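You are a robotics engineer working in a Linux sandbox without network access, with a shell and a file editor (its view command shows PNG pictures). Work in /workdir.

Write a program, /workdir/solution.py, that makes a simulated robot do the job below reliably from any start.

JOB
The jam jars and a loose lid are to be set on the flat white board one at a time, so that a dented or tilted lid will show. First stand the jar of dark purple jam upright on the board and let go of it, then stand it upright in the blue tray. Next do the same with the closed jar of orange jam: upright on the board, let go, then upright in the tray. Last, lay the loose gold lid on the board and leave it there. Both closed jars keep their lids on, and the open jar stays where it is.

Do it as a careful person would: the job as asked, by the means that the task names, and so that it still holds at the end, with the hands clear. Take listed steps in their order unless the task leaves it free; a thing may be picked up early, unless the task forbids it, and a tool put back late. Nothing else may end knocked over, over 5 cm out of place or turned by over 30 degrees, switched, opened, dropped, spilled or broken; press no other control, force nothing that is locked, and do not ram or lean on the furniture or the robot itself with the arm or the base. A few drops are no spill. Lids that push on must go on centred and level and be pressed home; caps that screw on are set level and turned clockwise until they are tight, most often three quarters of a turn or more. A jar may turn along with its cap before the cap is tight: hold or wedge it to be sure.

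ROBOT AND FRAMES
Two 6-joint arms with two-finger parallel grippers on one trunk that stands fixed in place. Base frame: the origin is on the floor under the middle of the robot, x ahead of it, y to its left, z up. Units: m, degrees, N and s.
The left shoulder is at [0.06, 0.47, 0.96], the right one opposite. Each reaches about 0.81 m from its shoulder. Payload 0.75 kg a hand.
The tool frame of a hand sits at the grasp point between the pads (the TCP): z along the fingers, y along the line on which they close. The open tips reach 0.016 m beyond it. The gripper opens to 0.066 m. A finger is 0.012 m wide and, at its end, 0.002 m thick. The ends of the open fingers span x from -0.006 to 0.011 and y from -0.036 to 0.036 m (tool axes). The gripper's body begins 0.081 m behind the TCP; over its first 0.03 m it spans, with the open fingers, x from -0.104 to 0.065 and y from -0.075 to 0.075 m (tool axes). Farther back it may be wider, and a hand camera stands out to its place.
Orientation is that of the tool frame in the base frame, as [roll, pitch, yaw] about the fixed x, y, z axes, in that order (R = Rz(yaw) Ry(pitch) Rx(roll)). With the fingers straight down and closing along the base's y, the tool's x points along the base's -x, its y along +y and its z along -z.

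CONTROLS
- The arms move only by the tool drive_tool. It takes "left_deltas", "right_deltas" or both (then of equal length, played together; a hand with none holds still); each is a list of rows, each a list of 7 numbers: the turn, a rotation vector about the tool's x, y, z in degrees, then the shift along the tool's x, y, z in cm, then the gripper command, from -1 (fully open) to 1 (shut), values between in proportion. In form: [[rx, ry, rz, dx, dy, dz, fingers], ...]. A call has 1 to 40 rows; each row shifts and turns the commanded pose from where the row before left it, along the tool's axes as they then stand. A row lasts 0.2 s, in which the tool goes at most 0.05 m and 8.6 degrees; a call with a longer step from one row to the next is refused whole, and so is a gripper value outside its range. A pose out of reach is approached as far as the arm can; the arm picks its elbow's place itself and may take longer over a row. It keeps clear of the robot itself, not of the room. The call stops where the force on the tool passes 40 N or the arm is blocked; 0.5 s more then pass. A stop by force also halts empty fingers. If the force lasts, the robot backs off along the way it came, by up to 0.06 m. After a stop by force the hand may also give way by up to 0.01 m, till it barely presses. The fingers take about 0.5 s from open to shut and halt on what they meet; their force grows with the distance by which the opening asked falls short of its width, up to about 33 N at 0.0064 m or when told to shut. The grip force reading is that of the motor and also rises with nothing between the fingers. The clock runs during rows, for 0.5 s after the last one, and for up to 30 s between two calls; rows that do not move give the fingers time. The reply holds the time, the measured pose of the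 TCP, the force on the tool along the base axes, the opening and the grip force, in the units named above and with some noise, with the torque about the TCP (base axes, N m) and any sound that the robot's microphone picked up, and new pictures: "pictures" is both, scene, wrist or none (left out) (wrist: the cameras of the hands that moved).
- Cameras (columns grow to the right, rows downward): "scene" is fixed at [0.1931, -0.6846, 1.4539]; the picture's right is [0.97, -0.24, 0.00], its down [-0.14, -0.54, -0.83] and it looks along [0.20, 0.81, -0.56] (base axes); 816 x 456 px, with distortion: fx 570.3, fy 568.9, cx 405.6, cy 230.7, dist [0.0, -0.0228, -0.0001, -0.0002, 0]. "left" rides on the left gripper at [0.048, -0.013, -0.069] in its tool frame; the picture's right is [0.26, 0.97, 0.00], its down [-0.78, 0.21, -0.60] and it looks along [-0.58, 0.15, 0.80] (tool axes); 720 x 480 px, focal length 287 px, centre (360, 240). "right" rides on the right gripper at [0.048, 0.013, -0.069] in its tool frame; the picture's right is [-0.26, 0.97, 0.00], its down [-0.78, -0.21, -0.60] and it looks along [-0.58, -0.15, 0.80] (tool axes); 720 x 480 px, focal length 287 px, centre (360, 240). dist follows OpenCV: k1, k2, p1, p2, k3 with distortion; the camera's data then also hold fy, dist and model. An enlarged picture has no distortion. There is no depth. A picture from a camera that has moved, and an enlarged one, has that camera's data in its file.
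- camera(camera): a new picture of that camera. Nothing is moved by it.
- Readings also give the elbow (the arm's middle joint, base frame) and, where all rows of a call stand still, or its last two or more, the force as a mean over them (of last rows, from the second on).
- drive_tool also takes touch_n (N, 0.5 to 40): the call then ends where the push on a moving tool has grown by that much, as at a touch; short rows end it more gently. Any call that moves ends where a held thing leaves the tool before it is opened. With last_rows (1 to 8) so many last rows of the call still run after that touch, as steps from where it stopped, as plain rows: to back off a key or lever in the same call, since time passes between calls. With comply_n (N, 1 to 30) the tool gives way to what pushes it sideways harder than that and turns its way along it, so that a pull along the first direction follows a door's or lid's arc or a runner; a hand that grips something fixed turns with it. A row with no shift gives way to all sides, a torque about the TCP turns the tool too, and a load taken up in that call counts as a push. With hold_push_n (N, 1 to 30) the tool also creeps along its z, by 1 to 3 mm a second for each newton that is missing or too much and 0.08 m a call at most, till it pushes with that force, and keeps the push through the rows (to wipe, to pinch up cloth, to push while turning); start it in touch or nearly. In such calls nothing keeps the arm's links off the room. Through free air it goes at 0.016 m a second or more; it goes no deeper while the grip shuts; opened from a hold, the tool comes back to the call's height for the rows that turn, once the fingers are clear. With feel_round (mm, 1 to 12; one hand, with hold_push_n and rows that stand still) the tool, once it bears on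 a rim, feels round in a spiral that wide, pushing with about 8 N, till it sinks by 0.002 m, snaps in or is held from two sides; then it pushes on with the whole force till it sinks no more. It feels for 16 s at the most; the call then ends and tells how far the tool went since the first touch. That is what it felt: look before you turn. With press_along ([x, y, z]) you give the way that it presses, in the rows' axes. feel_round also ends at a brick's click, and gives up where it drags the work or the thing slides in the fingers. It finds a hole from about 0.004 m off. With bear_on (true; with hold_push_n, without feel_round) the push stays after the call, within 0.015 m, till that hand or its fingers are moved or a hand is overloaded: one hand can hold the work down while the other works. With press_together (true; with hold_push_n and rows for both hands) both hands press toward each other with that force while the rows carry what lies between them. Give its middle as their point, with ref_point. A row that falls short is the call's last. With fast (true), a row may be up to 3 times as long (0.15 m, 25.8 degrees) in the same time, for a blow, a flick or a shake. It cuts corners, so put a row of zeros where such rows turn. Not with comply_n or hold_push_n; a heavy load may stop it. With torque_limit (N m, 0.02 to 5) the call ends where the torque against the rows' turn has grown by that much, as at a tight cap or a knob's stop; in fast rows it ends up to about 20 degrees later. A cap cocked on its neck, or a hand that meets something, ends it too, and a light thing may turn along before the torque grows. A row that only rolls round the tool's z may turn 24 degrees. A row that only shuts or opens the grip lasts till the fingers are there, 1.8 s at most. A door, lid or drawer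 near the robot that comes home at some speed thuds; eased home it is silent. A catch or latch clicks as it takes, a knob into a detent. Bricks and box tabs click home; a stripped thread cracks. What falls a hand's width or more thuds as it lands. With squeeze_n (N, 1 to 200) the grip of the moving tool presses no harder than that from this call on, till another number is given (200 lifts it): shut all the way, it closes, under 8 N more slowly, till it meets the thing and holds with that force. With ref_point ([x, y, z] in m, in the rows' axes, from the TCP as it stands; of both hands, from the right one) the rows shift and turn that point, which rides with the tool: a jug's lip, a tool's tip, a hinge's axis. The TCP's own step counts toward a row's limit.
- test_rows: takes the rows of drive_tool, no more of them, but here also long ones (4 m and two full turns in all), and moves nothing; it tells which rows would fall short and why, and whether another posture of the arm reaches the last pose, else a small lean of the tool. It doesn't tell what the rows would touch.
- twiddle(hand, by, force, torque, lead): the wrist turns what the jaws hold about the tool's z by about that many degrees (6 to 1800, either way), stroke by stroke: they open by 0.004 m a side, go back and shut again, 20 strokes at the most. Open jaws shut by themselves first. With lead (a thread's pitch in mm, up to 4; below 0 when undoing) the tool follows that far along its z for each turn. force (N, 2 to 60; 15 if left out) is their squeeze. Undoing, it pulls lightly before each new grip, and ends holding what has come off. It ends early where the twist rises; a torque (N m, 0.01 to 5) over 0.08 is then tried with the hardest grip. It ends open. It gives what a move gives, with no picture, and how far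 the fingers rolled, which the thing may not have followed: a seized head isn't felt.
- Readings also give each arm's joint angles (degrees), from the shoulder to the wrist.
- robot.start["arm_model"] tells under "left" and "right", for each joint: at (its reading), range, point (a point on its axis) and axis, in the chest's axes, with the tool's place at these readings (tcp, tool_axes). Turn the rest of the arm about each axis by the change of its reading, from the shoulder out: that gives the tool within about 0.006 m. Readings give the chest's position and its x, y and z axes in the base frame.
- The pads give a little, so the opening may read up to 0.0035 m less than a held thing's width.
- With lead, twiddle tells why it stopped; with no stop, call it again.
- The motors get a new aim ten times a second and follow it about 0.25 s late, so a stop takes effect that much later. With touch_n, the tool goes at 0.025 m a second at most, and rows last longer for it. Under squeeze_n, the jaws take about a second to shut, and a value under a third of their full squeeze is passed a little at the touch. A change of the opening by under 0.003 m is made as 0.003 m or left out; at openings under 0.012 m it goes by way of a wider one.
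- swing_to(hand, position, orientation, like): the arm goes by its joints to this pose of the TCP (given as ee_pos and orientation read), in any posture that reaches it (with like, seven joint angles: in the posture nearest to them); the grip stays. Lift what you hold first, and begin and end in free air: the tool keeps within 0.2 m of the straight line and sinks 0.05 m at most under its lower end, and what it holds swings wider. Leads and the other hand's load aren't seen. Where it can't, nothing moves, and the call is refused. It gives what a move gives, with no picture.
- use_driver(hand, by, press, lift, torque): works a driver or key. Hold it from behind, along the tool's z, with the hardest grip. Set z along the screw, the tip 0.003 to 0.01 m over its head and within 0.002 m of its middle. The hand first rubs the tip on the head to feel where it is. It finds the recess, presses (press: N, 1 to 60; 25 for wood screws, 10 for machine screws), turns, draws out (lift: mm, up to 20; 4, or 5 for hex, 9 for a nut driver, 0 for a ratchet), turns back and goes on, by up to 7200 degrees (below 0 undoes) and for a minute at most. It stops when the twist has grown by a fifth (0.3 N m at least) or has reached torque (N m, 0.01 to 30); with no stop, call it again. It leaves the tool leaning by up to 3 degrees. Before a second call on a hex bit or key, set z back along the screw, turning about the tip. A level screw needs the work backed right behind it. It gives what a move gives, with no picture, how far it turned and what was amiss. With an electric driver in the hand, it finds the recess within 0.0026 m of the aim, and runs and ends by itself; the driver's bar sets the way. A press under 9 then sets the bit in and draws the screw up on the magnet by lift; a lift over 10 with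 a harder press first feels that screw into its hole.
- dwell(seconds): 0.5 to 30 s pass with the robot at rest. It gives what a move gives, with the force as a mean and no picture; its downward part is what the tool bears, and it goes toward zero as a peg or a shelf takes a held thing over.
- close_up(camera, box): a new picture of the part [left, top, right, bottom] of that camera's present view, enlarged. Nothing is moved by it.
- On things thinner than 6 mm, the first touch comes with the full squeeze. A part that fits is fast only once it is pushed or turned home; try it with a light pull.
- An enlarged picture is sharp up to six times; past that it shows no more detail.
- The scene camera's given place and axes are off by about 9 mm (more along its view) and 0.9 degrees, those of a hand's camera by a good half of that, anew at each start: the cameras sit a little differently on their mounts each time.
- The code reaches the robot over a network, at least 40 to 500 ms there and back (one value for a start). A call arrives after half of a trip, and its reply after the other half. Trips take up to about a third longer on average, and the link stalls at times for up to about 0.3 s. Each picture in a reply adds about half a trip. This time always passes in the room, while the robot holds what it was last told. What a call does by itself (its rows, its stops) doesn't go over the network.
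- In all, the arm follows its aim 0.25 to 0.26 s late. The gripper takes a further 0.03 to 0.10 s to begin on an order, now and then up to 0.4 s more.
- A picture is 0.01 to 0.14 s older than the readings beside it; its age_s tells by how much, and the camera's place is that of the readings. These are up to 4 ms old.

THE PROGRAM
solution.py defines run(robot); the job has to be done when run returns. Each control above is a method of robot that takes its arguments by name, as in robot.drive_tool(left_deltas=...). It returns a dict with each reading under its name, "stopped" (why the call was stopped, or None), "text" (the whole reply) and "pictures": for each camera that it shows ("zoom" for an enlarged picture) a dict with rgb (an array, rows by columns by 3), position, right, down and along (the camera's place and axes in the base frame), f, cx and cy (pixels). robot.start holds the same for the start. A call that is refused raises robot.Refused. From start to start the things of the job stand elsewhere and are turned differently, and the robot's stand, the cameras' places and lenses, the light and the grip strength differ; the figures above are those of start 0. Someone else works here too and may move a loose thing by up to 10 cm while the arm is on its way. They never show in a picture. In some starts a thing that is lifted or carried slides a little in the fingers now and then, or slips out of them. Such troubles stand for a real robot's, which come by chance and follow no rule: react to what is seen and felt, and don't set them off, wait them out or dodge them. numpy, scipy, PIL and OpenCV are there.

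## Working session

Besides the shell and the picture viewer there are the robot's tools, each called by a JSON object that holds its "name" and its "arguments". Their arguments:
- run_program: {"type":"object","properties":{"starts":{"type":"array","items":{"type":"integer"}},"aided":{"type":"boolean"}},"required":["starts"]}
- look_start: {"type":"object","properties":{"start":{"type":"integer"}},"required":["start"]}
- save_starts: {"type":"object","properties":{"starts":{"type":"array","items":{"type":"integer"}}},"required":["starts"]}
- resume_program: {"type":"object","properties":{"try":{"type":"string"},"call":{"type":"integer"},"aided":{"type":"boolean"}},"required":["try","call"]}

Start 0 reads:
time_s: 0.0
left_ee_pos: [0.3226, 0.1463, 1.0629]
left_orientation: [179.3, -0.5, -180.0]
left_force: [-0.5, 0.5, -0.8]
left_moment: [-0.03, -0.03, -0.03]
left_finger_gap: 0.066
left_grasp_force: 0.1
left_joint angles: [51.0, 12.0, 0.0, 73.9, 0.0, 95.0, 50.9]
left_elbow: [0.1362, 0.376, 1.2409]
right_ee_pos: [0.2615, -0.1265, 1.1119]
right_orientation: [-179.4, -0.1, -180.0]
right_force: [0.3, -0.2, 0.0]
right_moment: [-0.03, 0.03, -0.02]
right_finger_gap: 0.066
right_grasp_force: 0.0
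right_joint angles: [59.7, 9.3, 0.0, 68.1, -0.1, 103.1, 59.6]
right_elbow: [0.114, -0.377, 1.2458]
chest position: [0.0, -0.0, 0.9602]
chest axes: [[1.0, 0.0, 0.0], [0.0, 1.0, 0.0], [0.0, 0.0, 1.0]]
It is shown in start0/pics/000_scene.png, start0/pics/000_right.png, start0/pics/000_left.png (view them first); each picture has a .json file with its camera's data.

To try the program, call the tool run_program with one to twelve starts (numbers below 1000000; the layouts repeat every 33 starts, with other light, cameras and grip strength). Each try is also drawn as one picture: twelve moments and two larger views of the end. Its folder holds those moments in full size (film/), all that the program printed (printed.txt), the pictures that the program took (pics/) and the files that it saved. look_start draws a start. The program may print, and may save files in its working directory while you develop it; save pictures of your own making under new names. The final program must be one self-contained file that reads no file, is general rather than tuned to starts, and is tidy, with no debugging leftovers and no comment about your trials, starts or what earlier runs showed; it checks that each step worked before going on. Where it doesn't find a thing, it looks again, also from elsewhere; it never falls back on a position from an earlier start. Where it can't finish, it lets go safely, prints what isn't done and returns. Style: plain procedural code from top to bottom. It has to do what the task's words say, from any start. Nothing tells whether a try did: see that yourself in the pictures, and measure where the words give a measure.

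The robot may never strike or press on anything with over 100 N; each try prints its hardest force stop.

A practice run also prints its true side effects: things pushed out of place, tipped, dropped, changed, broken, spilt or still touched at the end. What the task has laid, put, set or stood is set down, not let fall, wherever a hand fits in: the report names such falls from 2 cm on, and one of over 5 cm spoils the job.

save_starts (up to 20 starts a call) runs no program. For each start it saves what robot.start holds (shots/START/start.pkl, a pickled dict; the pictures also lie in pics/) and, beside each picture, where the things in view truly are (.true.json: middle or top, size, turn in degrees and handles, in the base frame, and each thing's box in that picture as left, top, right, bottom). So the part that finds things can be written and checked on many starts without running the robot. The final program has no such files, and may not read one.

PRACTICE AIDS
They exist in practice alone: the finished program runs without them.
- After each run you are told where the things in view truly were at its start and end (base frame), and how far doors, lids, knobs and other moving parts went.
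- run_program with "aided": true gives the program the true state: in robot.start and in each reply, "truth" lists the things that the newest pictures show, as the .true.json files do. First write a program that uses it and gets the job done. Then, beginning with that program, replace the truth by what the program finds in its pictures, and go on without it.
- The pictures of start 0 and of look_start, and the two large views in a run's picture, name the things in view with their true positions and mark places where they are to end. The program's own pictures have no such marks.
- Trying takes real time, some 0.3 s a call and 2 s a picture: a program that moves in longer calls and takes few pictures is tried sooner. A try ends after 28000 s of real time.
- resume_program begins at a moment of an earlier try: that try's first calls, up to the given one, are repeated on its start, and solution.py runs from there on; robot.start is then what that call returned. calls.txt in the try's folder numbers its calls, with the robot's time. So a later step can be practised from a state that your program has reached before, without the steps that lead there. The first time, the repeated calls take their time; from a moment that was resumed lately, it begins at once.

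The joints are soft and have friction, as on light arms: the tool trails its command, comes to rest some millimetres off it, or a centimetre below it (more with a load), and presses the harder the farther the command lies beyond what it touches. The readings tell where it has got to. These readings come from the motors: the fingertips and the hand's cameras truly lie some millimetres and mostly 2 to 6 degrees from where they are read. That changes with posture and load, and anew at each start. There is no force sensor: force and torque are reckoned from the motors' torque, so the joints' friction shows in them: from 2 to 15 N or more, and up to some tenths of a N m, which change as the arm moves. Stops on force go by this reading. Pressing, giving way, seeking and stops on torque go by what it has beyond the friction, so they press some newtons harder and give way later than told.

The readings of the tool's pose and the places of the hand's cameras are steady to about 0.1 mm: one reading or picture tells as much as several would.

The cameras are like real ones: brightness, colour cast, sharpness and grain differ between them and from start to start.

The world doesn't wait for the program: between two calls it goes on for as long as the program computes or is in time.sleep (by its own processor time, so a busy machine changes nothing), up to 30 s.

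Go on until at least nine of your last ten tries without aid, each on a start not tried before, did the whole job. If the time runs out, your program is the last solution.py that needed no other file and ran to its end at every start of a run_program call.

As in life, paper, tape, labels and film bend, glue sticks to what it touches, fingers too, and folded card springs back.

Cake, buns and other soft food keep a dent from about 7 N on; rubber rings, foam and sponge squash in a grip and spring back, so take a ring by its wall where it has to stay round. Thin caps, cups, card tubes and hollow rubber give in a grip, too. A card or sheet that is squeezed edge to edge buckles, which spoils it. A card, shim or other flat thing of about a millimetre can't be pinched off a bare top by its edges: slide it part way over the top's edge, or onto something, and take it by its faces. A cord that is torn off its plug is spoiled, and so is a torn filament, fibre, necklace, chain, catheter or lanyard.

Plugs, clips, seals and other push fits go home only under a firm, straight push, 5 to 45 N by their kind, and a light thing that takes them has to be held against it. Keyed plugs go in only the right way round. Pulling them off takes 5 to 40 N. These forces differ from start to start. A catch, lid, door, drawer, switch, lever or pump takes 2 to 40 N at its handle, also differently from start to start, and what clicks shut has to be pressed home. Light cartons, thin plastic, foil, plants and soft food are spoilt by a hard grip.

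```bash
cd /workdir; ls -laR . | head -50; cat start0/pics/*.json; nproc; free -g; python3 -c "import cv2, scipy, numpy; print(cv2.__version__, scipy.__version__, numpy.__version__)"; pip list 2>/dev/null
```

```text
.:
total 16
drwxr-xr-x  4 agent agent 4096 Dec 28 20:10 .
drwxr-xr-x 22 root  root  4096 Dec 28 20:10 ..
drwxr-xr-x  2 agent agent 4096 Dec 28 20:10 pics
drwxr-xr-x  3 agent agent 4096 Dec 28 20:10 start0

./pics:
total 8
drwxr-xr-x 2 agent agent 4096 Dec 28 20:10 .
drwxr-xr-x 4 agent agent 4096 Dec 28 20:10 ..

./start0:
total 12
drwxr-xr-x 3 agent agent 4096 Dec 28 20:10 .
drwxr-xr-x 4 agent agent 4096 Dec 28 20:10 ..
drwxr-xr-x 2 agent agent 4096 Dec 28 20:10 pics

./start0/pics:
total 1428
drwxr-xr-x 2 agent agent   4096 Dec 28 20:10 .
drwxr-xr-x 3 agent agent   4096 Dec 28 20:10 ..
-rw-r--r-- 1 agent agent    197 Jan  1  1970 000_left.json
-rw-r--r-- 1 agent agent 489083 Jan  1  1970 000_left.png
-rw-r--r-- 1 agent agent    199 Jan  1  1970 000_right.json
-rw-r--r-- 1 agent agent 472832 Jan  1  1970 000_right.png
-rw-r--r-- 1 agent agent    276 Jan  1  1970 000_scene.json
-rw-r--r-- 1 agent agent 471532 Jan  1  1970 000_scene.png
{"position": [0.2759, 0.1338, 1.1328], "right": [-0.2543, 0.967, 0.0128], "down": [0.7803, 0.1974, 0.5934], "along": [0.5714, 0.1609, -0.8048], "f": 287.0, "cx": 360.0, "cy": 240.0, "age_s": 0.055}{"position": [0.2139, -0.1127, 1.1809], "right": [0.2561, 0.9666, -0.01], "down": [0.7763, -0.1996, 0.5979], "along": [0.5758, -0.1609, -0.8016], "f": 287.0, "cx": 360.0, "cy": 240.0, "age_s": 0.047}{"position": [0.1931, -0.6846, 1.4539], "right": [0.9698, -0.2439, 0.0], "down": [-0.1357, -0.5396, -0.8309], "along": [0.2026, 0.8058, -0.5564], "f": 570.3, "cx": 405.6, "cy": 230.7, "fy": 568.9, "dist": [0.0, -0.0228, -0.0001, -0.0002,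 0], "model": "radial", "age_s": 0.048}2
               total        used        free      shared  buff/cache   available
Mem:               3           0           3           0           0           3
Swap:              0           0           0
4.12.0 1.16.1 2.3.5
```

View /workdir/start0/pics/000_scene.png

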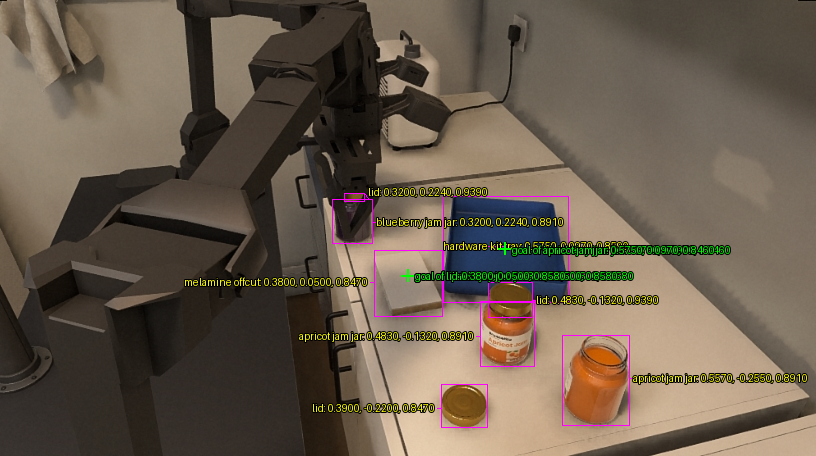

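View /workdir/start0/pics/000_right.png

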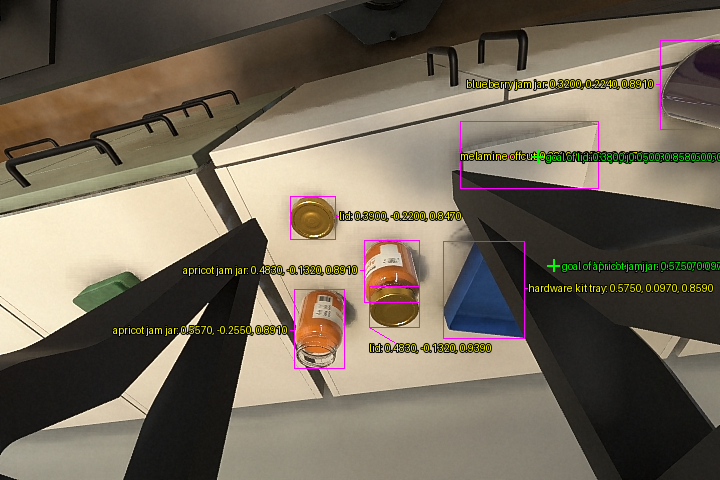

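View /workdir/start0/pics/000_left.png

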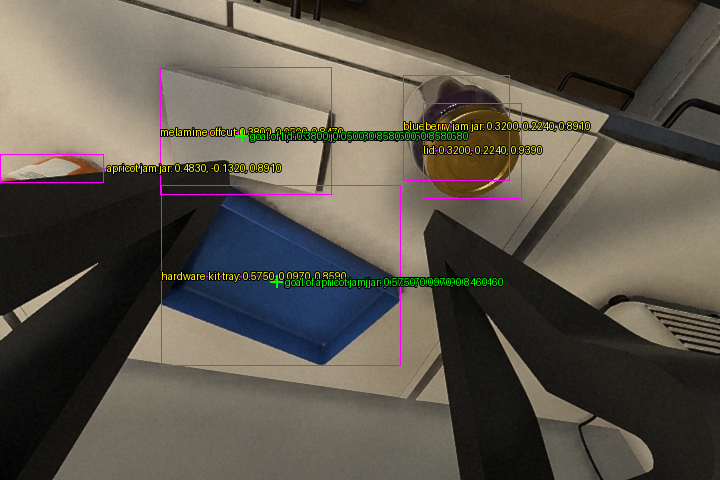

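{"name": "save_starts", "arguments": {"starts": [0,1,2,3,4,5,6,7,8,9,10,11,12,13,14,15,16,17,18,19]}}

```text
shots/0: start.pkl, pics/000_scene.true.json, pics/000_right.true.json, pics/000_left.true.json
shots/1: start.pkl, pics/000_scene.true.json, pics/000_right.true.json, pics/000_left.true.json
shots/2: start.pkl, pics/000_scene.true.json, pics/000_right.true.json, pics/000_left.true.json
shots/3: start.pkl, pics/000_scene.true.json, pics/000_right.true.json, pics/000_left.true.json
shots/4: start.pkl, pics/000_scene.true.json, pics/000_right.true.json, pics/000_left.true.json
shots/5: start.pkl, pics/000_scene.true.json, pics/000_right.true.json, pics/000_left.true.json
shots/6: start.pkl, pics/000_scene.true.json, pics/000_right.true.json, pics/000_left.true.json
shots/7: start.pkl, pics/000_scene.true.json, pics/000_right.true.json, pics/000_left.true.json
shots/8: start.pkl, pics/000_scene.true.json, pics/000_right.true.json, pics/000_left.true.json
shots/9: start.pkl, pics/000_scene.true.json, pics/000_right.true.json, pics/000_left.true.json
shots/10: start.pkl, pics/000_scene.true.json, pics/000_right.true.json, pics/000_left.true.json
shots/11: start.pkl, pics/000_scene.true.json, pics/000_right.true.json, pics/000_left.true.json
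shots/12: start.pkl, pics/000_scene.true.json, pics/000_right.true.json, pics/000_left.true.json
shots/13: start.pkl, pics/000_scene.true.json, pics/000_right.true.json, pics/000_left.true.json
shots/14: start.pkl, pics/000_scene.true.json, pics/000_right.true.json, pics/000_left.true.json
shots/15: start.pkl, pics/000_scene.true.json, pics/000_right.true.json, pics/000_left.true.json
shots/16: start.pkl, pics/000_scene.true.json, pics/000_right.true.json, pics/000_left.true.json
shots/17: start.pkl, pics/000_scene.true.json, pics/000_right.true.json, pics/000_left.true.json
shots/18: start.pkl, pics/000_scene.true.json, pics/000_right.true.json, pics/000_left.true.json
shots/19: start.pkl, pics/000_scene.true.json, pics/000_right.true.json, pics/000_left.true.json
```

```bash
cd /workdir; ls -R shots/0; cat shots/0/pics/000_scene.true.json; echo; python3 -c "
import pickle
d=pickle.load(open('shots/0/start.pkl','rb'))
for k,v in d.items():
    if k=='pictures':
        for c,p in v.items(): print(c,{a:(b if a!='rgb' else b.shape) for a,b in p.items()})
    else: print(k,':',v)
"
```

```text
shots/0:
pics
start.pkl

shots/0/pics:
000_left.json
000_left.png
000_left.true.json
000_right.json
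000_right.png
000_right.true.json
000_scene.json
000_scene.png
000_scene.true.json
{"time_s": 0.0, "things": [{"name": "blueberry jam jar", "centre": [0.32, 0.224, 0.891], "size": [0.072, 0.072, 0.103], "yaw": -178.0, "tilt": 0, "foot_top_z": [0.839, 0.942], "box": [332, 199, 372, 243]}, {"name": "melamine offcut", "centre": [0.38, 0.05, 0.847], "size": [0.144, 0.083, 0.016], "yaw": 90.0, "tilt": 0, "foot_top_z": [0.839, 0.855], "box": [374, 250, 442, 316]}, {"name": "hardware kit tray", "centre": [0.575, 0.097, 0.859], "size": [0.2, 0.26, 0.04], "yaw": 159.0, "tilt": 0, "foot_top_z": [0.839, 0.879], "box": [443, 196, 568, 302]}, {"name": "apricot jam jar", "centre": [0.483, -0.132, 0.891], "size": [0.072, 0.072, 0.103], "yaw": -18.0, "tilt": 0, "foot_top_z": [0.839, 0.942], "box": [480, 301, 534, 366]}, {"name": "lid", "centre": [0.39, -0.22, 0.847], "size": [0.061, 0.061, 0.014], "yaw": 90.0, "tilt": 0, "foot_top_z": [0.84, 0.854], "box": [441, 384, 487, 427]}, {"name": "lid", "centre": [0.32, 0.224, 0.939], "size": [0.061, 0.061, 0.014], "yaw": -179.0, "tilt": 0, "foot_top_z": [0.932, 0.946], "box": [344, 193, 364, 201]}, {"name": "lid", "centre": [0.483, -0.132, 0.939], "size": [0.061, 0.061, 0.014], "yaw": -18.0, "tilt": 0, "foot_top_z": [0.932, 0.946], "box": [488, 282, 532, 317]}, {"name": "apricot jam jar", "centre": [0.557, -0.255, 0.891], "size": [0.072, 0.072, 0.103], "yaw": 164.0, "tilt": 0, "foot_top_z": [0.839, 0.942], "box": [562, 335, 629, 425]}]}
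stopped : None
text : time_s: 0.0
left_ee_pos: [0.3226, 0.1463, 1.0629]
left_orientation: [179.3, -0.5, -180.0]
left_force: [-0.5, 0.5, -0.8]
left_moment: [-0.03, -0.03, -0.03]
left_finger_gap: 0.066
left_grasp_force: 0.1
left_joint angles: [51.0, 12.0, 0.0, 73.9, 0.0, 95.0, 50.9]
left_elbow: [0.1362, 0.376, 1.2409]
right_ee_pos: [0.2615, -0.1265, 1.1119]
right_orientation: [-179.4, -0.1, -180.0]
right_force: [0.3, -0.2, 0.0]
right_moment: [-0.03, 0.03, -0.02]
right_finger_gap: 0.066
right_grasp_force: 0.0
right_joint angles: [59.7, 9.3, 0.0, 68.1, -0.1, 103.1, 59.6]
right_elbow: [0.114, -0.377, 1.2458]
chest position: [0.0, -0.0, 0.9602]
chest axes: [[1.0, 0.0, 0.0], [0.0, 1.0, 0.0], [0.0, 0.0, 1.0]]
time_s : 0.0
left_ee_pos : [0.3226, 0.1463, 1.0629]
left_orientation : [179.3, -0.5, -180.0]
left_force : [-0.5, 0.5, -0.8]
left_moment : [-0.03, -0.03, -0.03]
left_finger_gap : 0.066
left_grasp_force : 0.1
left_joint angles : [51.0, 12.0, 0.0, 73.9, 0.0, 95.0, 50.9]
left_elbow : [0.1362, 0.376, 1.2409]
right_ee_pos : [0.2615, -0.1265, 1.1119]
right_orientation : [-179.4, -0.1, -180.0]
right_force : [0.3, -0.2, 0.0]
right_moment : [-0.03, 0.03, -0.02]
right_finger_gap : 0.066
right_grasp_force : 0.0
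right_joint angles : [59.7, 9.3, 0.0, 68.1, -0.1, 103.1, 59.6]
right_elbow : [0.114, -0.377, 1.2458]
chest position : [0.0, -0.0, 0.9602]
chest axes : [[1.0, 0.0, 0.0], [0.0, 1.0, 0.0], [0.0, 0.0, 1.0]]
scene {'position': array([ 0.1931, -0.6846,  1.4539]), 'right': array([ 0.9698, -0.2439,  0.    ]), 'down': array([-0.1357, -0.5396, -0.8309]), 'along': array([ 0.2026,  0.8058, -0.5564]), 'f': 570.3, 'cx': 405.6, 'cy': 230.7, 'fy': 568.9, 'dist': array([ 0.    , -0.0228, -0.0001, -0.0002,  0.    ]), 'model': 'radial', 'age_s': 0.048, 'rgb': (456, 816, 3)}
right {'position': array([ 0.2139, -0.1127,  1.1809]), 'right': array([ 0.2561,  0.9666, -0.01  ]), 'down': array([ 0.7763, -0.1996,  0.5979]), 'along': array([ 0.5758, -0.1609, -0.8016]), 'f': 287.0, 'cx': 360.0, 'cy': 240.0, 'age_s': 0.047, 'rgb': (480, 720, 3)}
left {'position': array([0.2759, 0.1338, 1.1328]), 'right': array([-0.2543,  0.967 ,  0.0128]), 'down': array([0.7803, 0.1974, 0.5934]), 'along': array([ 0.5714,  0.1609, -0.8048]), 'f': 287.0, 'cx': 360.0, 'cy': 240.0, 'age_s': 0.055, 'rgb': (480, 720, 3)}
arm_model : {'left': {'at': [50.95, 11.99, 0.0, 73.9, 0.0, 94.95, 50.88], 'range': [[-175.0, 175.0], [-104.0, 70.0], [0.0, 0.0], [2.0, 178.0], [-175.0, 175.0], [-105.0, 126.0], [-175.0, 175.0]], 'point': [[0.06, 0.47, -0.048], [0.06, 0.47, 0.0], [0.06, 0.47, 0.0], [0.136, 0.3764, 0.2811], [0.2616, 0.2214, 0.2954], [0.3245, 0.144, 0.3026], [0.3235, 0.1452, 0.1979]], 'axis': [[0.0, 0.0, -1.0], [0.7766, 0.6299, 0.0], [0.0, 0.0, 0.0], [0.7766, 0.6299, 0.0], [-0.6283, 0.7746, -0.0717], [0.7766, 0.6299, -0.0001], [0.0093, -0.0114, 0.9999]], 'slides': [False, False, False, False, False, False, False], 'tcp': [0.3227, 0.1462, 0.1029], 'tool_axes': [[-1.0, 0.0005, 0.0085], [0.0006, 0.9999, 0.0114], [-0.0085, 0.0114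, -0.9999]]}, 'right': {'at': [59.69, 9.33, 0.0, 68.13, -0.13, 103.12, 59.58], 'range': [[-175.0, 175.0], [-104.0, 70.0], [0.0, 0.0], [2.0, 178.0], [-175.0, 175.0], [-105.0, 126.0], [-175.0, 175.0]], 'point': [[0.06, -0.47, -0.0481], [0.06, -0.47, 0.0], [0.06, -0.47, 0.0], [0.1142, -0.3773, 0.2864], [0.2127, -0.2087, 0.3298], [0.262, -0.1245, 0.3515], [0.2616, -0.1255, 0.2468]], 'axis': [[0.0, 0.0, 1.0], [-0.8633, 0.5046, 0.0], [0.0, 0.0, 0.0], [-0.8633, 0.5046, 0.0], [0.4926, 0.8427, 0.2171], [-0.8631, 0.5051, -0.0023], [-0.0031, -0.0098, -0.9999]], 'slides': [False, False, False, False, False, False, False], 'tcp': [0.2614, -0.1264, 0.1518], 'tool_axes': [[-1.0, -0.0006, 0.0023], [-0.0006, 1.0, -0.0098], [-0.0023, -0.0098, -0.9999]]}}
```

```bash
cd /workdir; cat > lay.py <<'E'
import json,pickle,sys,glob,os
import numpy as np
for s in sorted(int(x) for x in os.listdir('shots')):
    d=pickle.load(open(f'shots/{s}/start.pkl','rb'))
    T={}
    for c in ['scene','left','right']:
        for t in json.load(open(f'shots/{s}/pics/000_{c}.true.json'))['things']:
            T.setdefault((t['name'],tuple(t['centre'])),[t,[]])[1].append(c[0])
    print('start',s,'L',d['left_ee_pos'],'R',d['right_ee_pos'],'cam',d['pictures']['scene']['position'],d['pictures']['scene']['along'],d['pictures']['scene']['f'], d['chest position'])
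    for k,(t,c) in sorted(T.items()):
        print('   ',t['name'],t['centre'],t['size'],t['yaw'],t['tilt'],t['foot_top_z'],''.join(c))
E
python3 lay.py
python3 -c "
from PIL import Image
for k in range(2):
    W=Image.new('RGB',(816*2,456*3))
    for i in range(6):
        W.paste(Image.open(f'shots/{k*6+i}/pics/000_scene.png'),(816*(i%2),456*(i//2)))
    W.save(f'm{k}.png')
"
```

```text
start 0 L [0.3226, 0.1463, 1.0629] R [0.2615, -0.1265, 1.1119] cam [ 0.1931 -0.6846  1.4539] [ 0.2026  0.8058 -0.5564] 570.3 [0.0, -0.0, 0.9602]
    apricot jam jar [0.483, -0.132, 0.891] [0.072, 0.072, 0.103] -18.0 0 [0.839, 0.942] slr
    apricot jam jar [0.557, -0.255, 0.891] [0.072, 0.072, 0.103] 164.0 0 [0.839, 0.942] slr
    blueberry jam jar [0.32, 0.224, 0.891] [0.072, 0.072, 0.103] -178.0 0 [0.839, 0.942] slr
    hardware kit tray [0.575, 0.097, 0.859] [0.2, 0.26, 0.04] 159.0 0 [0.839, 0.879] slr
    lid [0.32, 0.224, 0.939] [0.061, 0.061, 0.014] -179.0 0 [0.932, 0.946] slr
    lid [0.39, -0.22, 0.847] [0.061, 0.061, 0.014] 90.0 0 [0.84, 0.854] slr
    lid [0.483, -0.132, 0.939] [0.061, 0.061, 0.014] -18.0 0 [0.932, 0.946] slr
    melamine offcut [0.38, 0.05, 0.847] [0.144, 0.083, 0.016] 90.0 0 [0.839, 0.855] slr
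start 1 L [0.311, 0.1693, 1.0635] R [0.2753, -0.0898, 1.0633] cam [ 0.1535 -0.9168  2.2321] [ 0.158   0.5945 -0.7884] 617.0 [-0.0001, -0.0001, 0.9601]
    apricot jam jar [0.363, -0.105, 0.891] [0.072, 0.072, 0.103] 162.0 0 [0.839, 0.942] slr
    apricot jam jar [0.54, -0.235, 0.891] [0.072, 0.072, 0.103] -93.0 0 [0.839, 0.942] slr
    blueberry jam jar [0.386, 0.269, 0.891] [0.072, 0.072, 0.103] -12.0 0 [0.839, 0.942] slr
    hardware kit tray [0.597, 0.073, 0.859] [0.2, 0.26, 0.04] 101.0 0 [0.839, 0.879] slr
    lid [0.363, -0.105, 0.939] [0.061, 0.061, 0.014] 162.0 0 [0.932, 0.946] slr
    lid [0.386, 0.269, 0.939] [0.061, 0.061, 0.014] -12.0 0 [0.932, 0.946] slr
    lid [0.39, -0.22, 0.847] [0.061, 0.061, 0.014] 90.0 0 [0.84, 0.854] slr
    melamine offcut [0.353, 0.079, 0.847] [0.144, 0.083, 0.016] -76.0 0 [0.839, 0.856] slr
start 2 L [0.3114, 0.7332, 1.0538] R [0.2751, -0.0915, 1.063] cam [ 0.4648 -0.3899  1.751 ] [ 0.0116  0.5517 -0.834 ] 411.4 [0.0, -0.0002, 0.9601]
    apricot jam jar [0.43, -0.086, 0.891] [0.072, 0.072, 0.103] 95.0 0 [0.839, 0.942] slr
    apricot jam jar [0.557, -0.225, 0.891] [0.072, 0.072, 0.103] 146.0 0 [0.839, 0.942] slr
    blueberry jam jar [0.44, 0.231, 0.891] [0.072, 0.072, 0.103] 73.0 0 [0.839, 0.942] slr
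    fan heater [0.58, 0.65, 0.965] [0.22, 0.13, 0.252] -90.0 0 [0.84, 1.091] slrTraceback (most recent call last):
  File "/workdir/lay.py", line 11, in <module>
    print('   ',t['name'],t['centre'],t['size'],t['yaw'],t['tilt'],t['foot_top_z'],''.join(c))
                                      ~^^^^^^^^
KeyError: 'size'
```

View /workdir/m0.png

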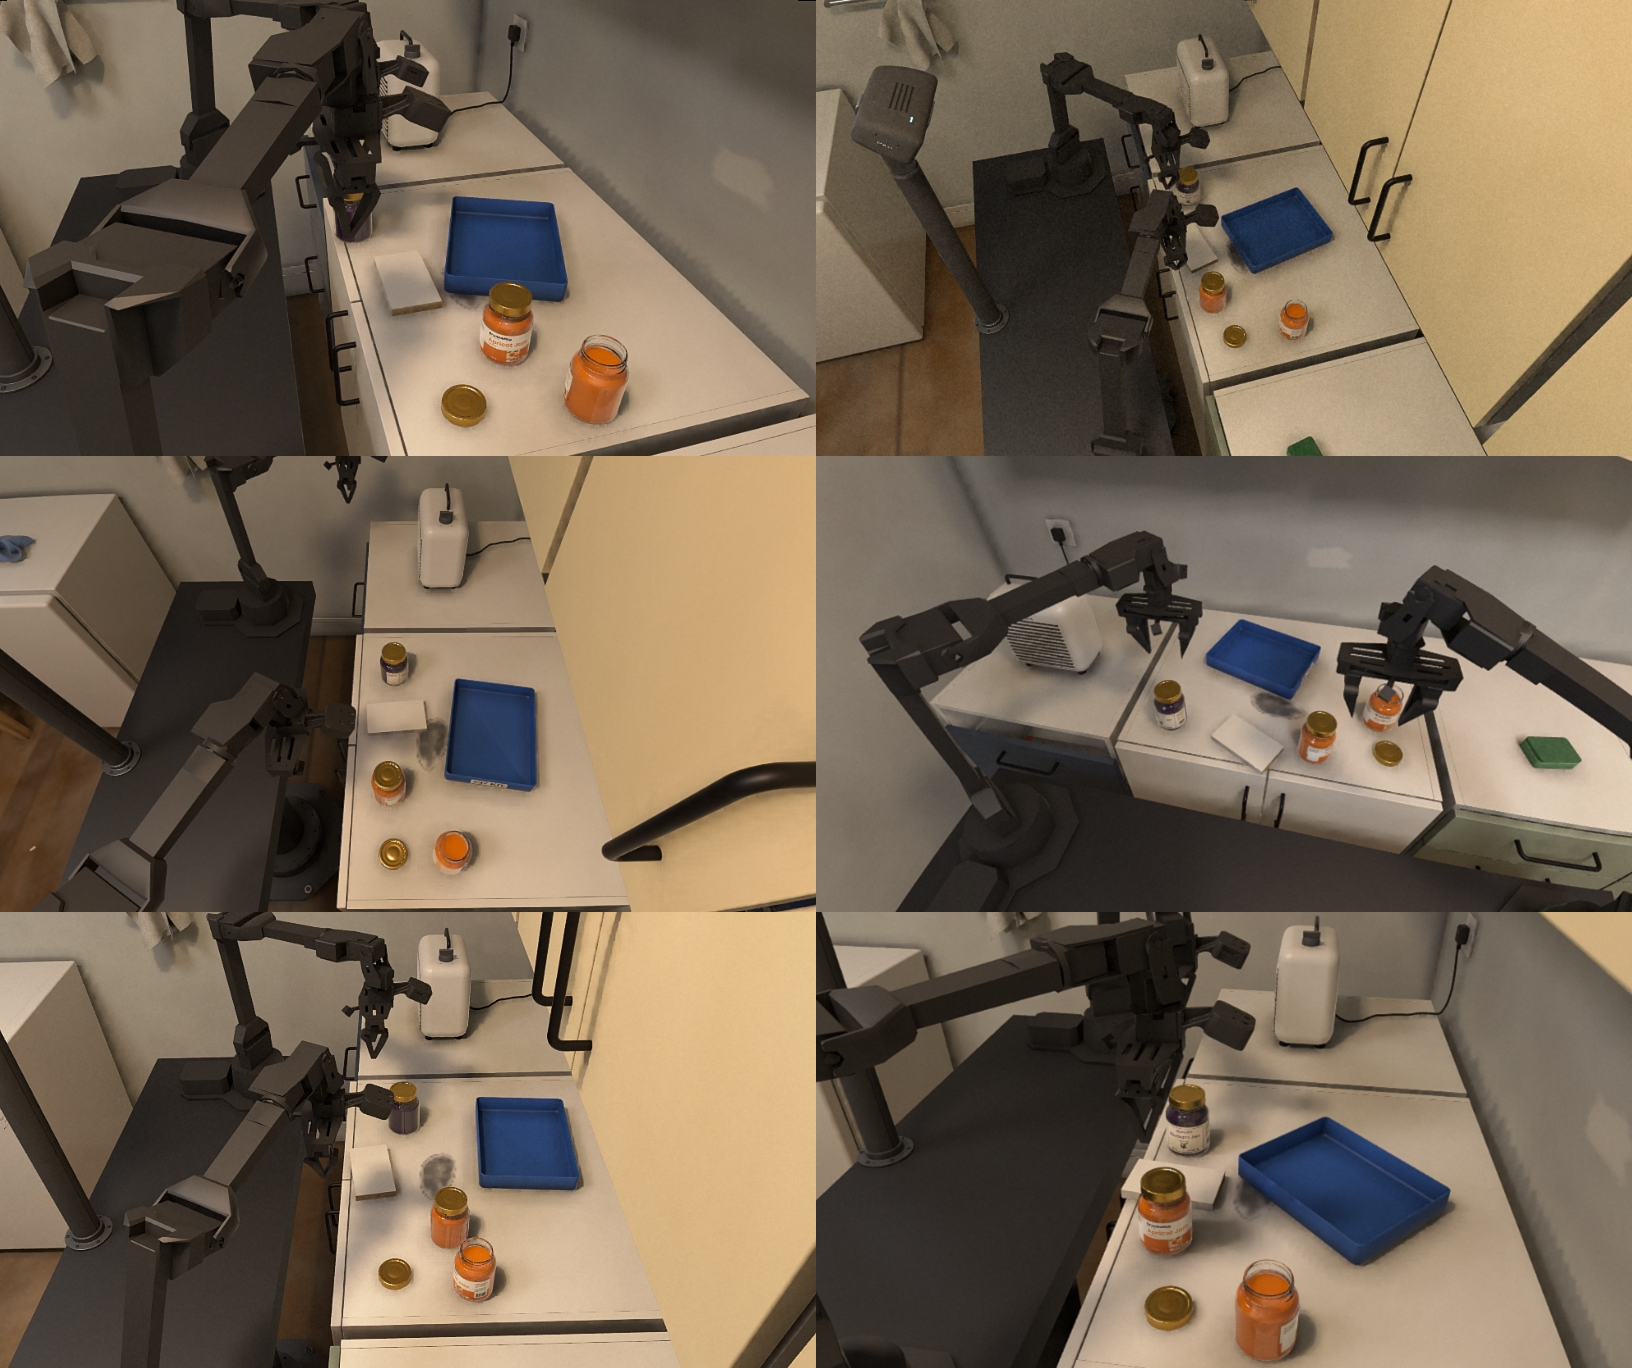

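View /workdir/m1.png

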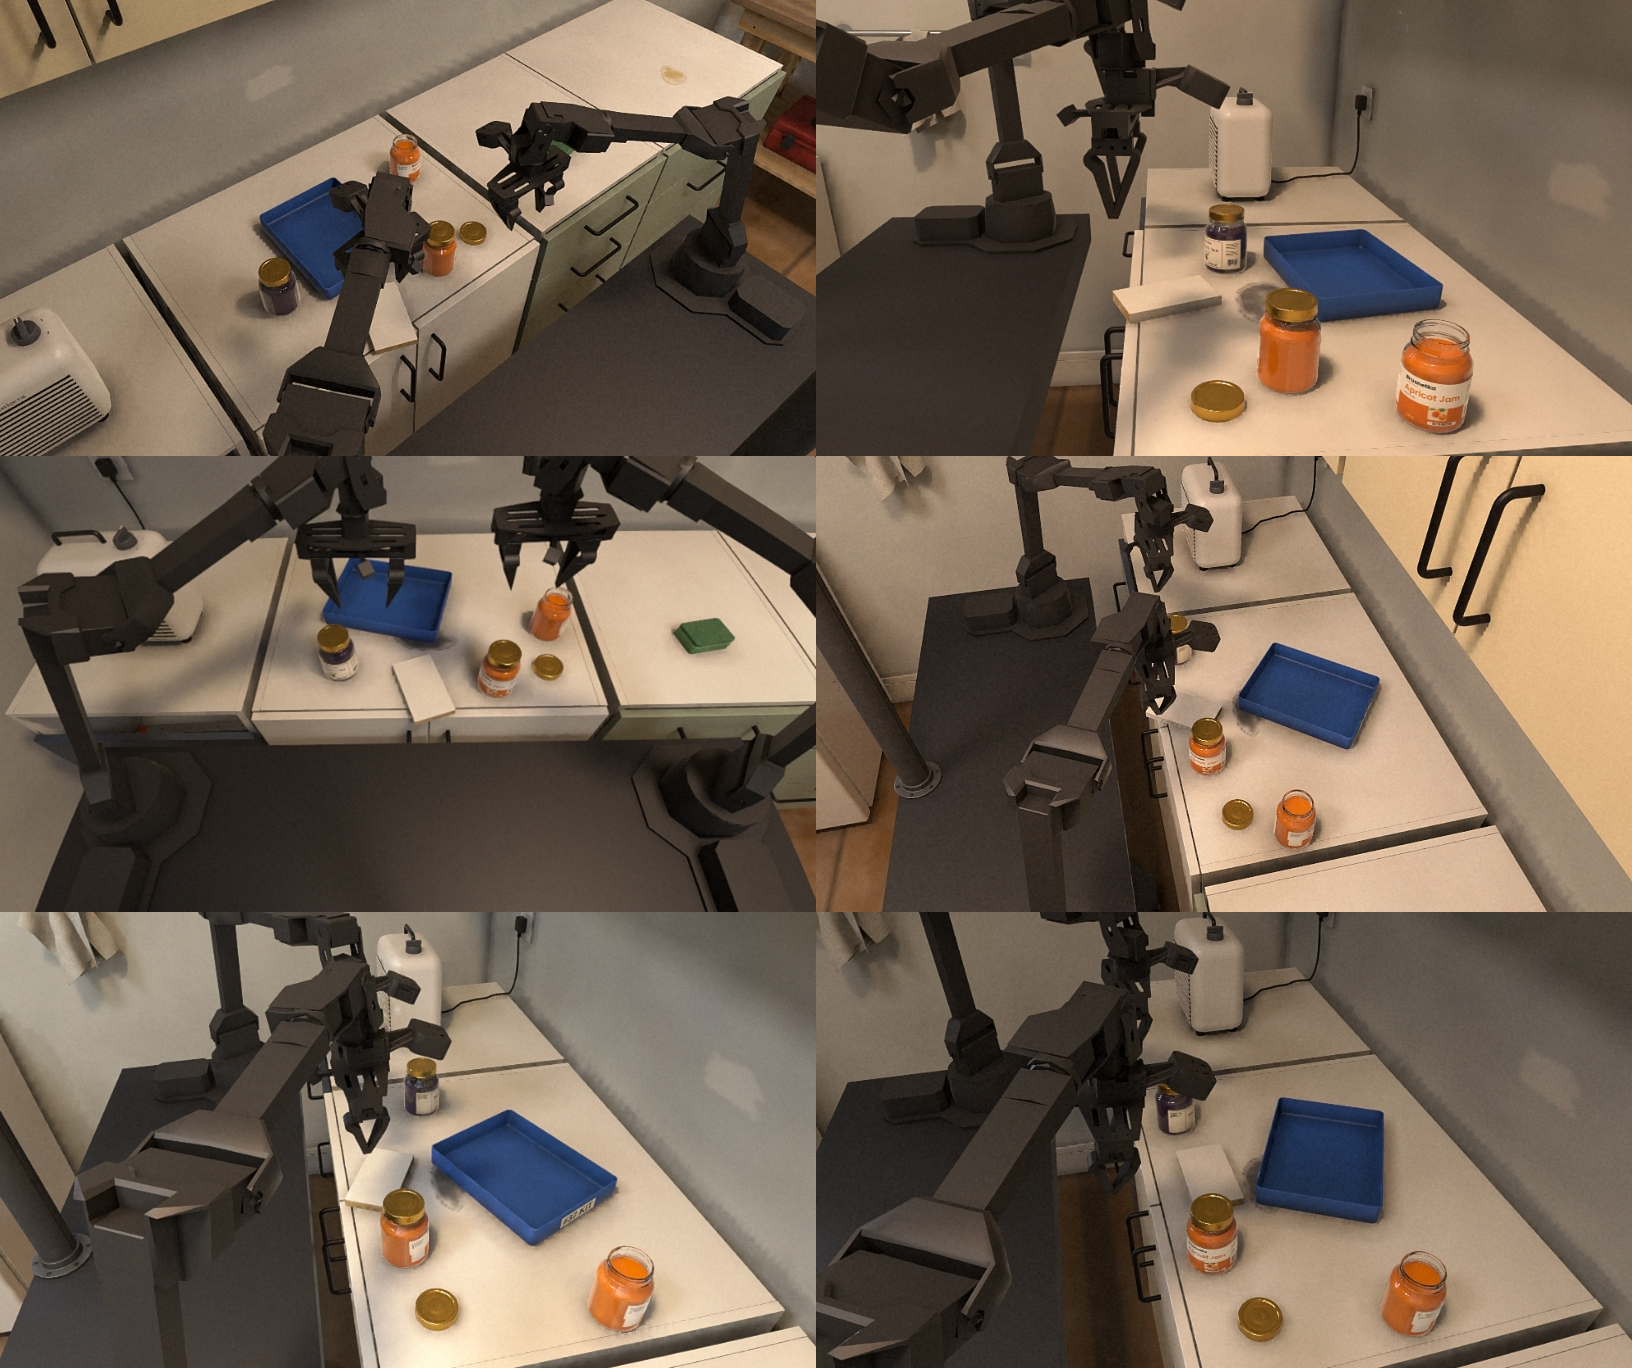

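```bash
cd /workdir; cat > lay.py <<'E'
import json,pickle,sys,glob,os
import numpy as np
other={}
for s in sorted(int(x) for x in os.listdir('shots')):
    d=pickle.load(open(f'shots/{s}/start.pkl','rb'))
    T={}
    for c in ['scene','left','right']:
        for t in json.load(open(f'shots/{s}/pics/000_{c}.true.json'))['things']:
            if 'size' not in t: other[t['name']]=t; continue
            T.setdefault((t['name'],tuple(t['centre'])),[t,[]])[1].append(c[0])
    out=[]
    for k,(t,c) in sorted(T.items()):
        n=t['name']
        if n=='lid' and t['centre'][2]>0.9: continue
        if n.split()[0] not in('apricot','blueberry','hardware','lid','melamine'): other[n]=t; continue
        out.append(f"{n[:3]} {t['centre'][0]:.2f},{t['centre'][1]:.2f}"+(f" y{t['yaw']:.0f} z{t['foot_top_z'][0]} {t['size']}" if n[:3] in('mel',) else '')+(f" y{t['yaw']:.0f}" if n[:3]=='har' else '')+(f" t{t['tilt']}" if t['tilt'] else ''))
    print(s,'L',np.round(d['left_ee_pos'],2),'R',np.round(d['right_ee_pos'],2),'cam',np.round(d['pictures']['scene']['position'],2),int(d['pictures']['scene']['f']));print('    ',' | '.join(out))
for o in other.values(): print(o)
E
python3 lay.py
python3 -c "
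from PIL import Image
W=Image.new('RGB',(720*2,480*3))
for i in range(3):
    for j,c in enumerate(['left','right']):
        W.paste(Image.open(f'shots/{i*3+1}/pics/000_{c}.png'),(720*j,480*i))
W.save(f'm0.png')
"
```

```text
0 L [0.32 0.15 1.06] R [ 0.26 -0.13  1.11] cam [ 0.19 -0.68  1.45] 570
     apr 0.48,-0.13 | apr 0.56,-0.26 | blu 0.32,0.22 | har 0.57,0.10 y159 | lid 0.39,-0.22 | mel 0.38,0.05 y90 z0.839 [0.144, 0.083, 0.016]
1 L [0.31 0.17 1.06] R [ 0.28 -0.09  1.06] cam [ 0.15 -0.92  2.23] 617
     apr 0.36,-0.10 | apr 0.54,-0.23 | blu 0.39,0.27 | har 0.60,0.07 y101 | lid 0.39,-0.22 | mel 0.35,0.08 y-76 z0.839 [0.144, 0.083, 0.016]
2 L [0.31 0.73 1.05] R [ 0.28 -0.09  1.06] cam [ 0.46 -0.39  1.75] 411
     apr 0.43,-0.09 | apr 0.56,-0.23 | blu 0.44,0.23 | har 0.67,0.05 y-9 | lid 0.44,-0.22 | mel 0.45,0.10 y-175 z0.839 [0.144, 0.083, 0.016]
3 L [0.39 0.27 1.06] R [ 0.27 -0.11  1.1 ] cam [-0.12  0.02  1.5 ] 353
     apr 0.36,-0.06 | apr 0.48,-0.20 | blu 0.38,0.27 | har 0.64,0.09 y-19 | lid 0.39,-0.22 | mel 0.35,0.09 y62 z0.839 [0.144, 0.083, 0.016]
4 L [0.36 0.3  1.06] R [ 0.29 -0.04  1.06] cam [ 0.4  -0.79  1.78] 617
     apr 0.49,-0.03 | apr 0.53,-0.14 | blu 0.41,0.30 | har 0.67,0.21 y176 | lid 0.39,-0.12 | mel 0.34,0.14 y-82 z0.839 [0.144, 0.083, 0.016]
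5 L [0.28 0.09 1.06] R [ 0.31 -0.18  1.06] cam [ 0.48 -0.78  1.46] 617
     apr 0.31,-0.14 | apr 0.46,-0.29 | blu 0.30,0.09 | har 0.55,-0.00 y-135 | lid 0.34,-0.27 | mel 0.30,-0.03 y175 z0.839 [0.144, 0.083, 0.016]
6 L [0.31 0.18 1.09] R [ 0.27 -0.1   1.09] cam [-0.16  0.52  1.86] 617
     apr 0.43,-0.06 | blu 0.55,0.25 | har 0.62,0.08 y90 | lid 0.44,-0.17 | mel 0.39,0.11 y158 z0.839 [0.144, 0.083, 0.016]
7 L [0.27 0.23 1.16] R [ 0.29 -0.05  1.06] cam [ 0.33 -0.67  1.24] 591
     apr 0.48,-0.07 | apr 0.62,-0.16 | blu 0.44,0.27 | har 0.63,0.20 y-172 | lid 0.39,-0.12 | mel 0.34,0.14 y-160 z0.839 [0.144, 0.083, 0.016]
8 L [0.28 0.07 1.1 ] R [ 0.31 -0.18  1.12] cam [-0.13  0.    1.48] 384
     apr 0.30,-0.16 | apr 0.45,-0.29 | blu 0.35,0.16 | har 0.54,0.06 y165 | lid 0.34,-0.27 | mel 0.29,-0.01 y18 z0.839 [0.144, 0.083, 0.016]
9 L [0.31 0.17 1.13] R [ 0.28 -0.09  1.06] cam [ 0.22 -0.83  1.85] 617
     apr 0.36,-0.08 | apr 0.48,-0.28 t1 | blu 0.35,0.24 | har 0.62,0.04 y50 | lid 0.39,-0.22 | mel 0.34,0.06 y144 z0.839 [0.144, 0.083, 0.016]
10 L [0.27 0.1  1.06] R [ 0.28 -0.08  1.06] cam [ 0.23 -0.64  1.49] 534
     apr 0.32,-0.11 | apr 0.58,-0.27 | blu 0.43,0.27 | har 0.55,0.02 y24 | lid 0.34,-0.22 | mel 0.31,0.06 y63 z0.839 [0.144, 0.083, 0.016]
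11 L [0.34 0.24 1.06] R [ 0.28 -0.06  1.06] cam [ 0.29 -0.57  1.5 ] 555
     apr 0.40,-0.05 | apr 0.64,-0.21 | blu 0.41,0.28 | har 0.65,0.11 y152 | lid 0.44,-0.17 | mel 0.44,0.12 y91 z0.839 [0.144, 0.083, 0.016]
12 L [0.33 0.26 1.11] R [ 0.28 -0.06  1.06] cam [-0.12  0.7   1.89] 617
     apr 0.38,0.02 | apr 0.48,-0.15 | blu 0.41,0.30 | har 0.67,0.13 y-125 | lid 0.39,-0.12 | mel 0.34,0.16 y163 z0.839 [0.144, 0.083, 0.016]
13 L [0.35 0.23 1.06] R [ 0.28 -0.07  1.06] cam [ 0.5  -0.98  2.22] 617
     apr 0.36,-0.06 | apr 0.59,-0.21 | blu 0.32,0.25 | har 0.61,0.15 y44 | lid 0.39,-0.17 | mel 0.34,0.09 y130 z0.839 [0.144, 0.083, 0.016]
14 L [0.33 0.26 1.09] R [ 0.28 -0.06  1.06] cam [ 0.29 -1.    2.13] 617
     apr 0.41,-0.04 | apr 0.56,-0.17 | blu 0.49,0.33 | har 0.63,0.13 y-175 | lid 0.39,-0.17 | mel 0.34,0.12 y30 z0.839 [0.144, 0.083, 0.016]
15 L [0.29 0.2  1.13] R [ 0.29 -0.05  1.06] cam [-0.26 -0.93  2.11] 617
     apr 0.31,-0.05 | apr 0.56,-0.22 | blu 0.27,0.25 | har 0.56,0.10 y114 | lid 0.34,-0.17 | mel 0.32,0.10 y100 z0.839 [0.144, 0.083, 0.016]
16 L [0.28 0.07 1.06] R [ 0.31 -0.16  1.09] cam [0.45 0.65 1.55] 608
     apr 0.45,-0.17 | apr 0.56,-0.25 | blu 0.43,0.22 | har 0.67,0.07 y-149 | lid 0.44,-0.27 | mel 0.41,-0.02 y129 z0.839 [0.144, 0.083, 0.016]
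17 L [0.26 0.12 1.11] R [ 0.27 -0.09  1.06] cam [-0.44  0.77  1.28] 617
     apr 0.37,-0.09 | apr 0.58,-0.26 | blu 0.34,0.22 | har 0.61,0.15 y6 | lid 0.39,-0.22 | mel 0.33,0.05 y91 z0.839 [0.144, 0.083, 0.016]
18 L [0.31 0.74 1.05] R [ 0.28 -0.07  1.06] cam [ 0.28 -1.15  2.01] 617
     apr 0.47,-0.10 | apr 0.60,-0.24 | blu 0.49,0.28 | har 0.66,0.06 y174 | lid 0.44,-0.22 | mel 0.39,0.11 y-42 z0.839 [0.144, 0.083, 0.016]
19 L [0.35 0.23 1.06] R [ 0.28 -0.06  1.06] cam [0.13 0.67 1.46] 617
     apr 0.40,-0.08 | apr 0.64,-0.18 | blu 0.51,0.28 | har 0.57,0.08 y90 | lid 0.39,-0.17 | mel 0.33,0.09 y115 z0.839 [0.144, 0.083, 0.016]
{'name': 'fan heater heat dial', 'centre': [0.58, 0.585, 1.073], 'handles': [[0.58, 0.585, 1.072]], 'moves': 'turns', 'axis': [0.0, 0.0, -1.0], 'pivot': [0.58, 0.585, 1.063], 'now': 0.0, 'shut_open': [0.0, 120.0]}
{'name': 'fan heater', 'centre': [0.58, 0.65, 0.965], 'size': [0.22, 0.13, 0.252], 'yaw': -90.0, 'tilt': 0, 'foot_top_z': [0.84, 1.091], 'handles': [[0.59, 0.68, 1.085]], 'box': [392, 74, 441, 165]}
```

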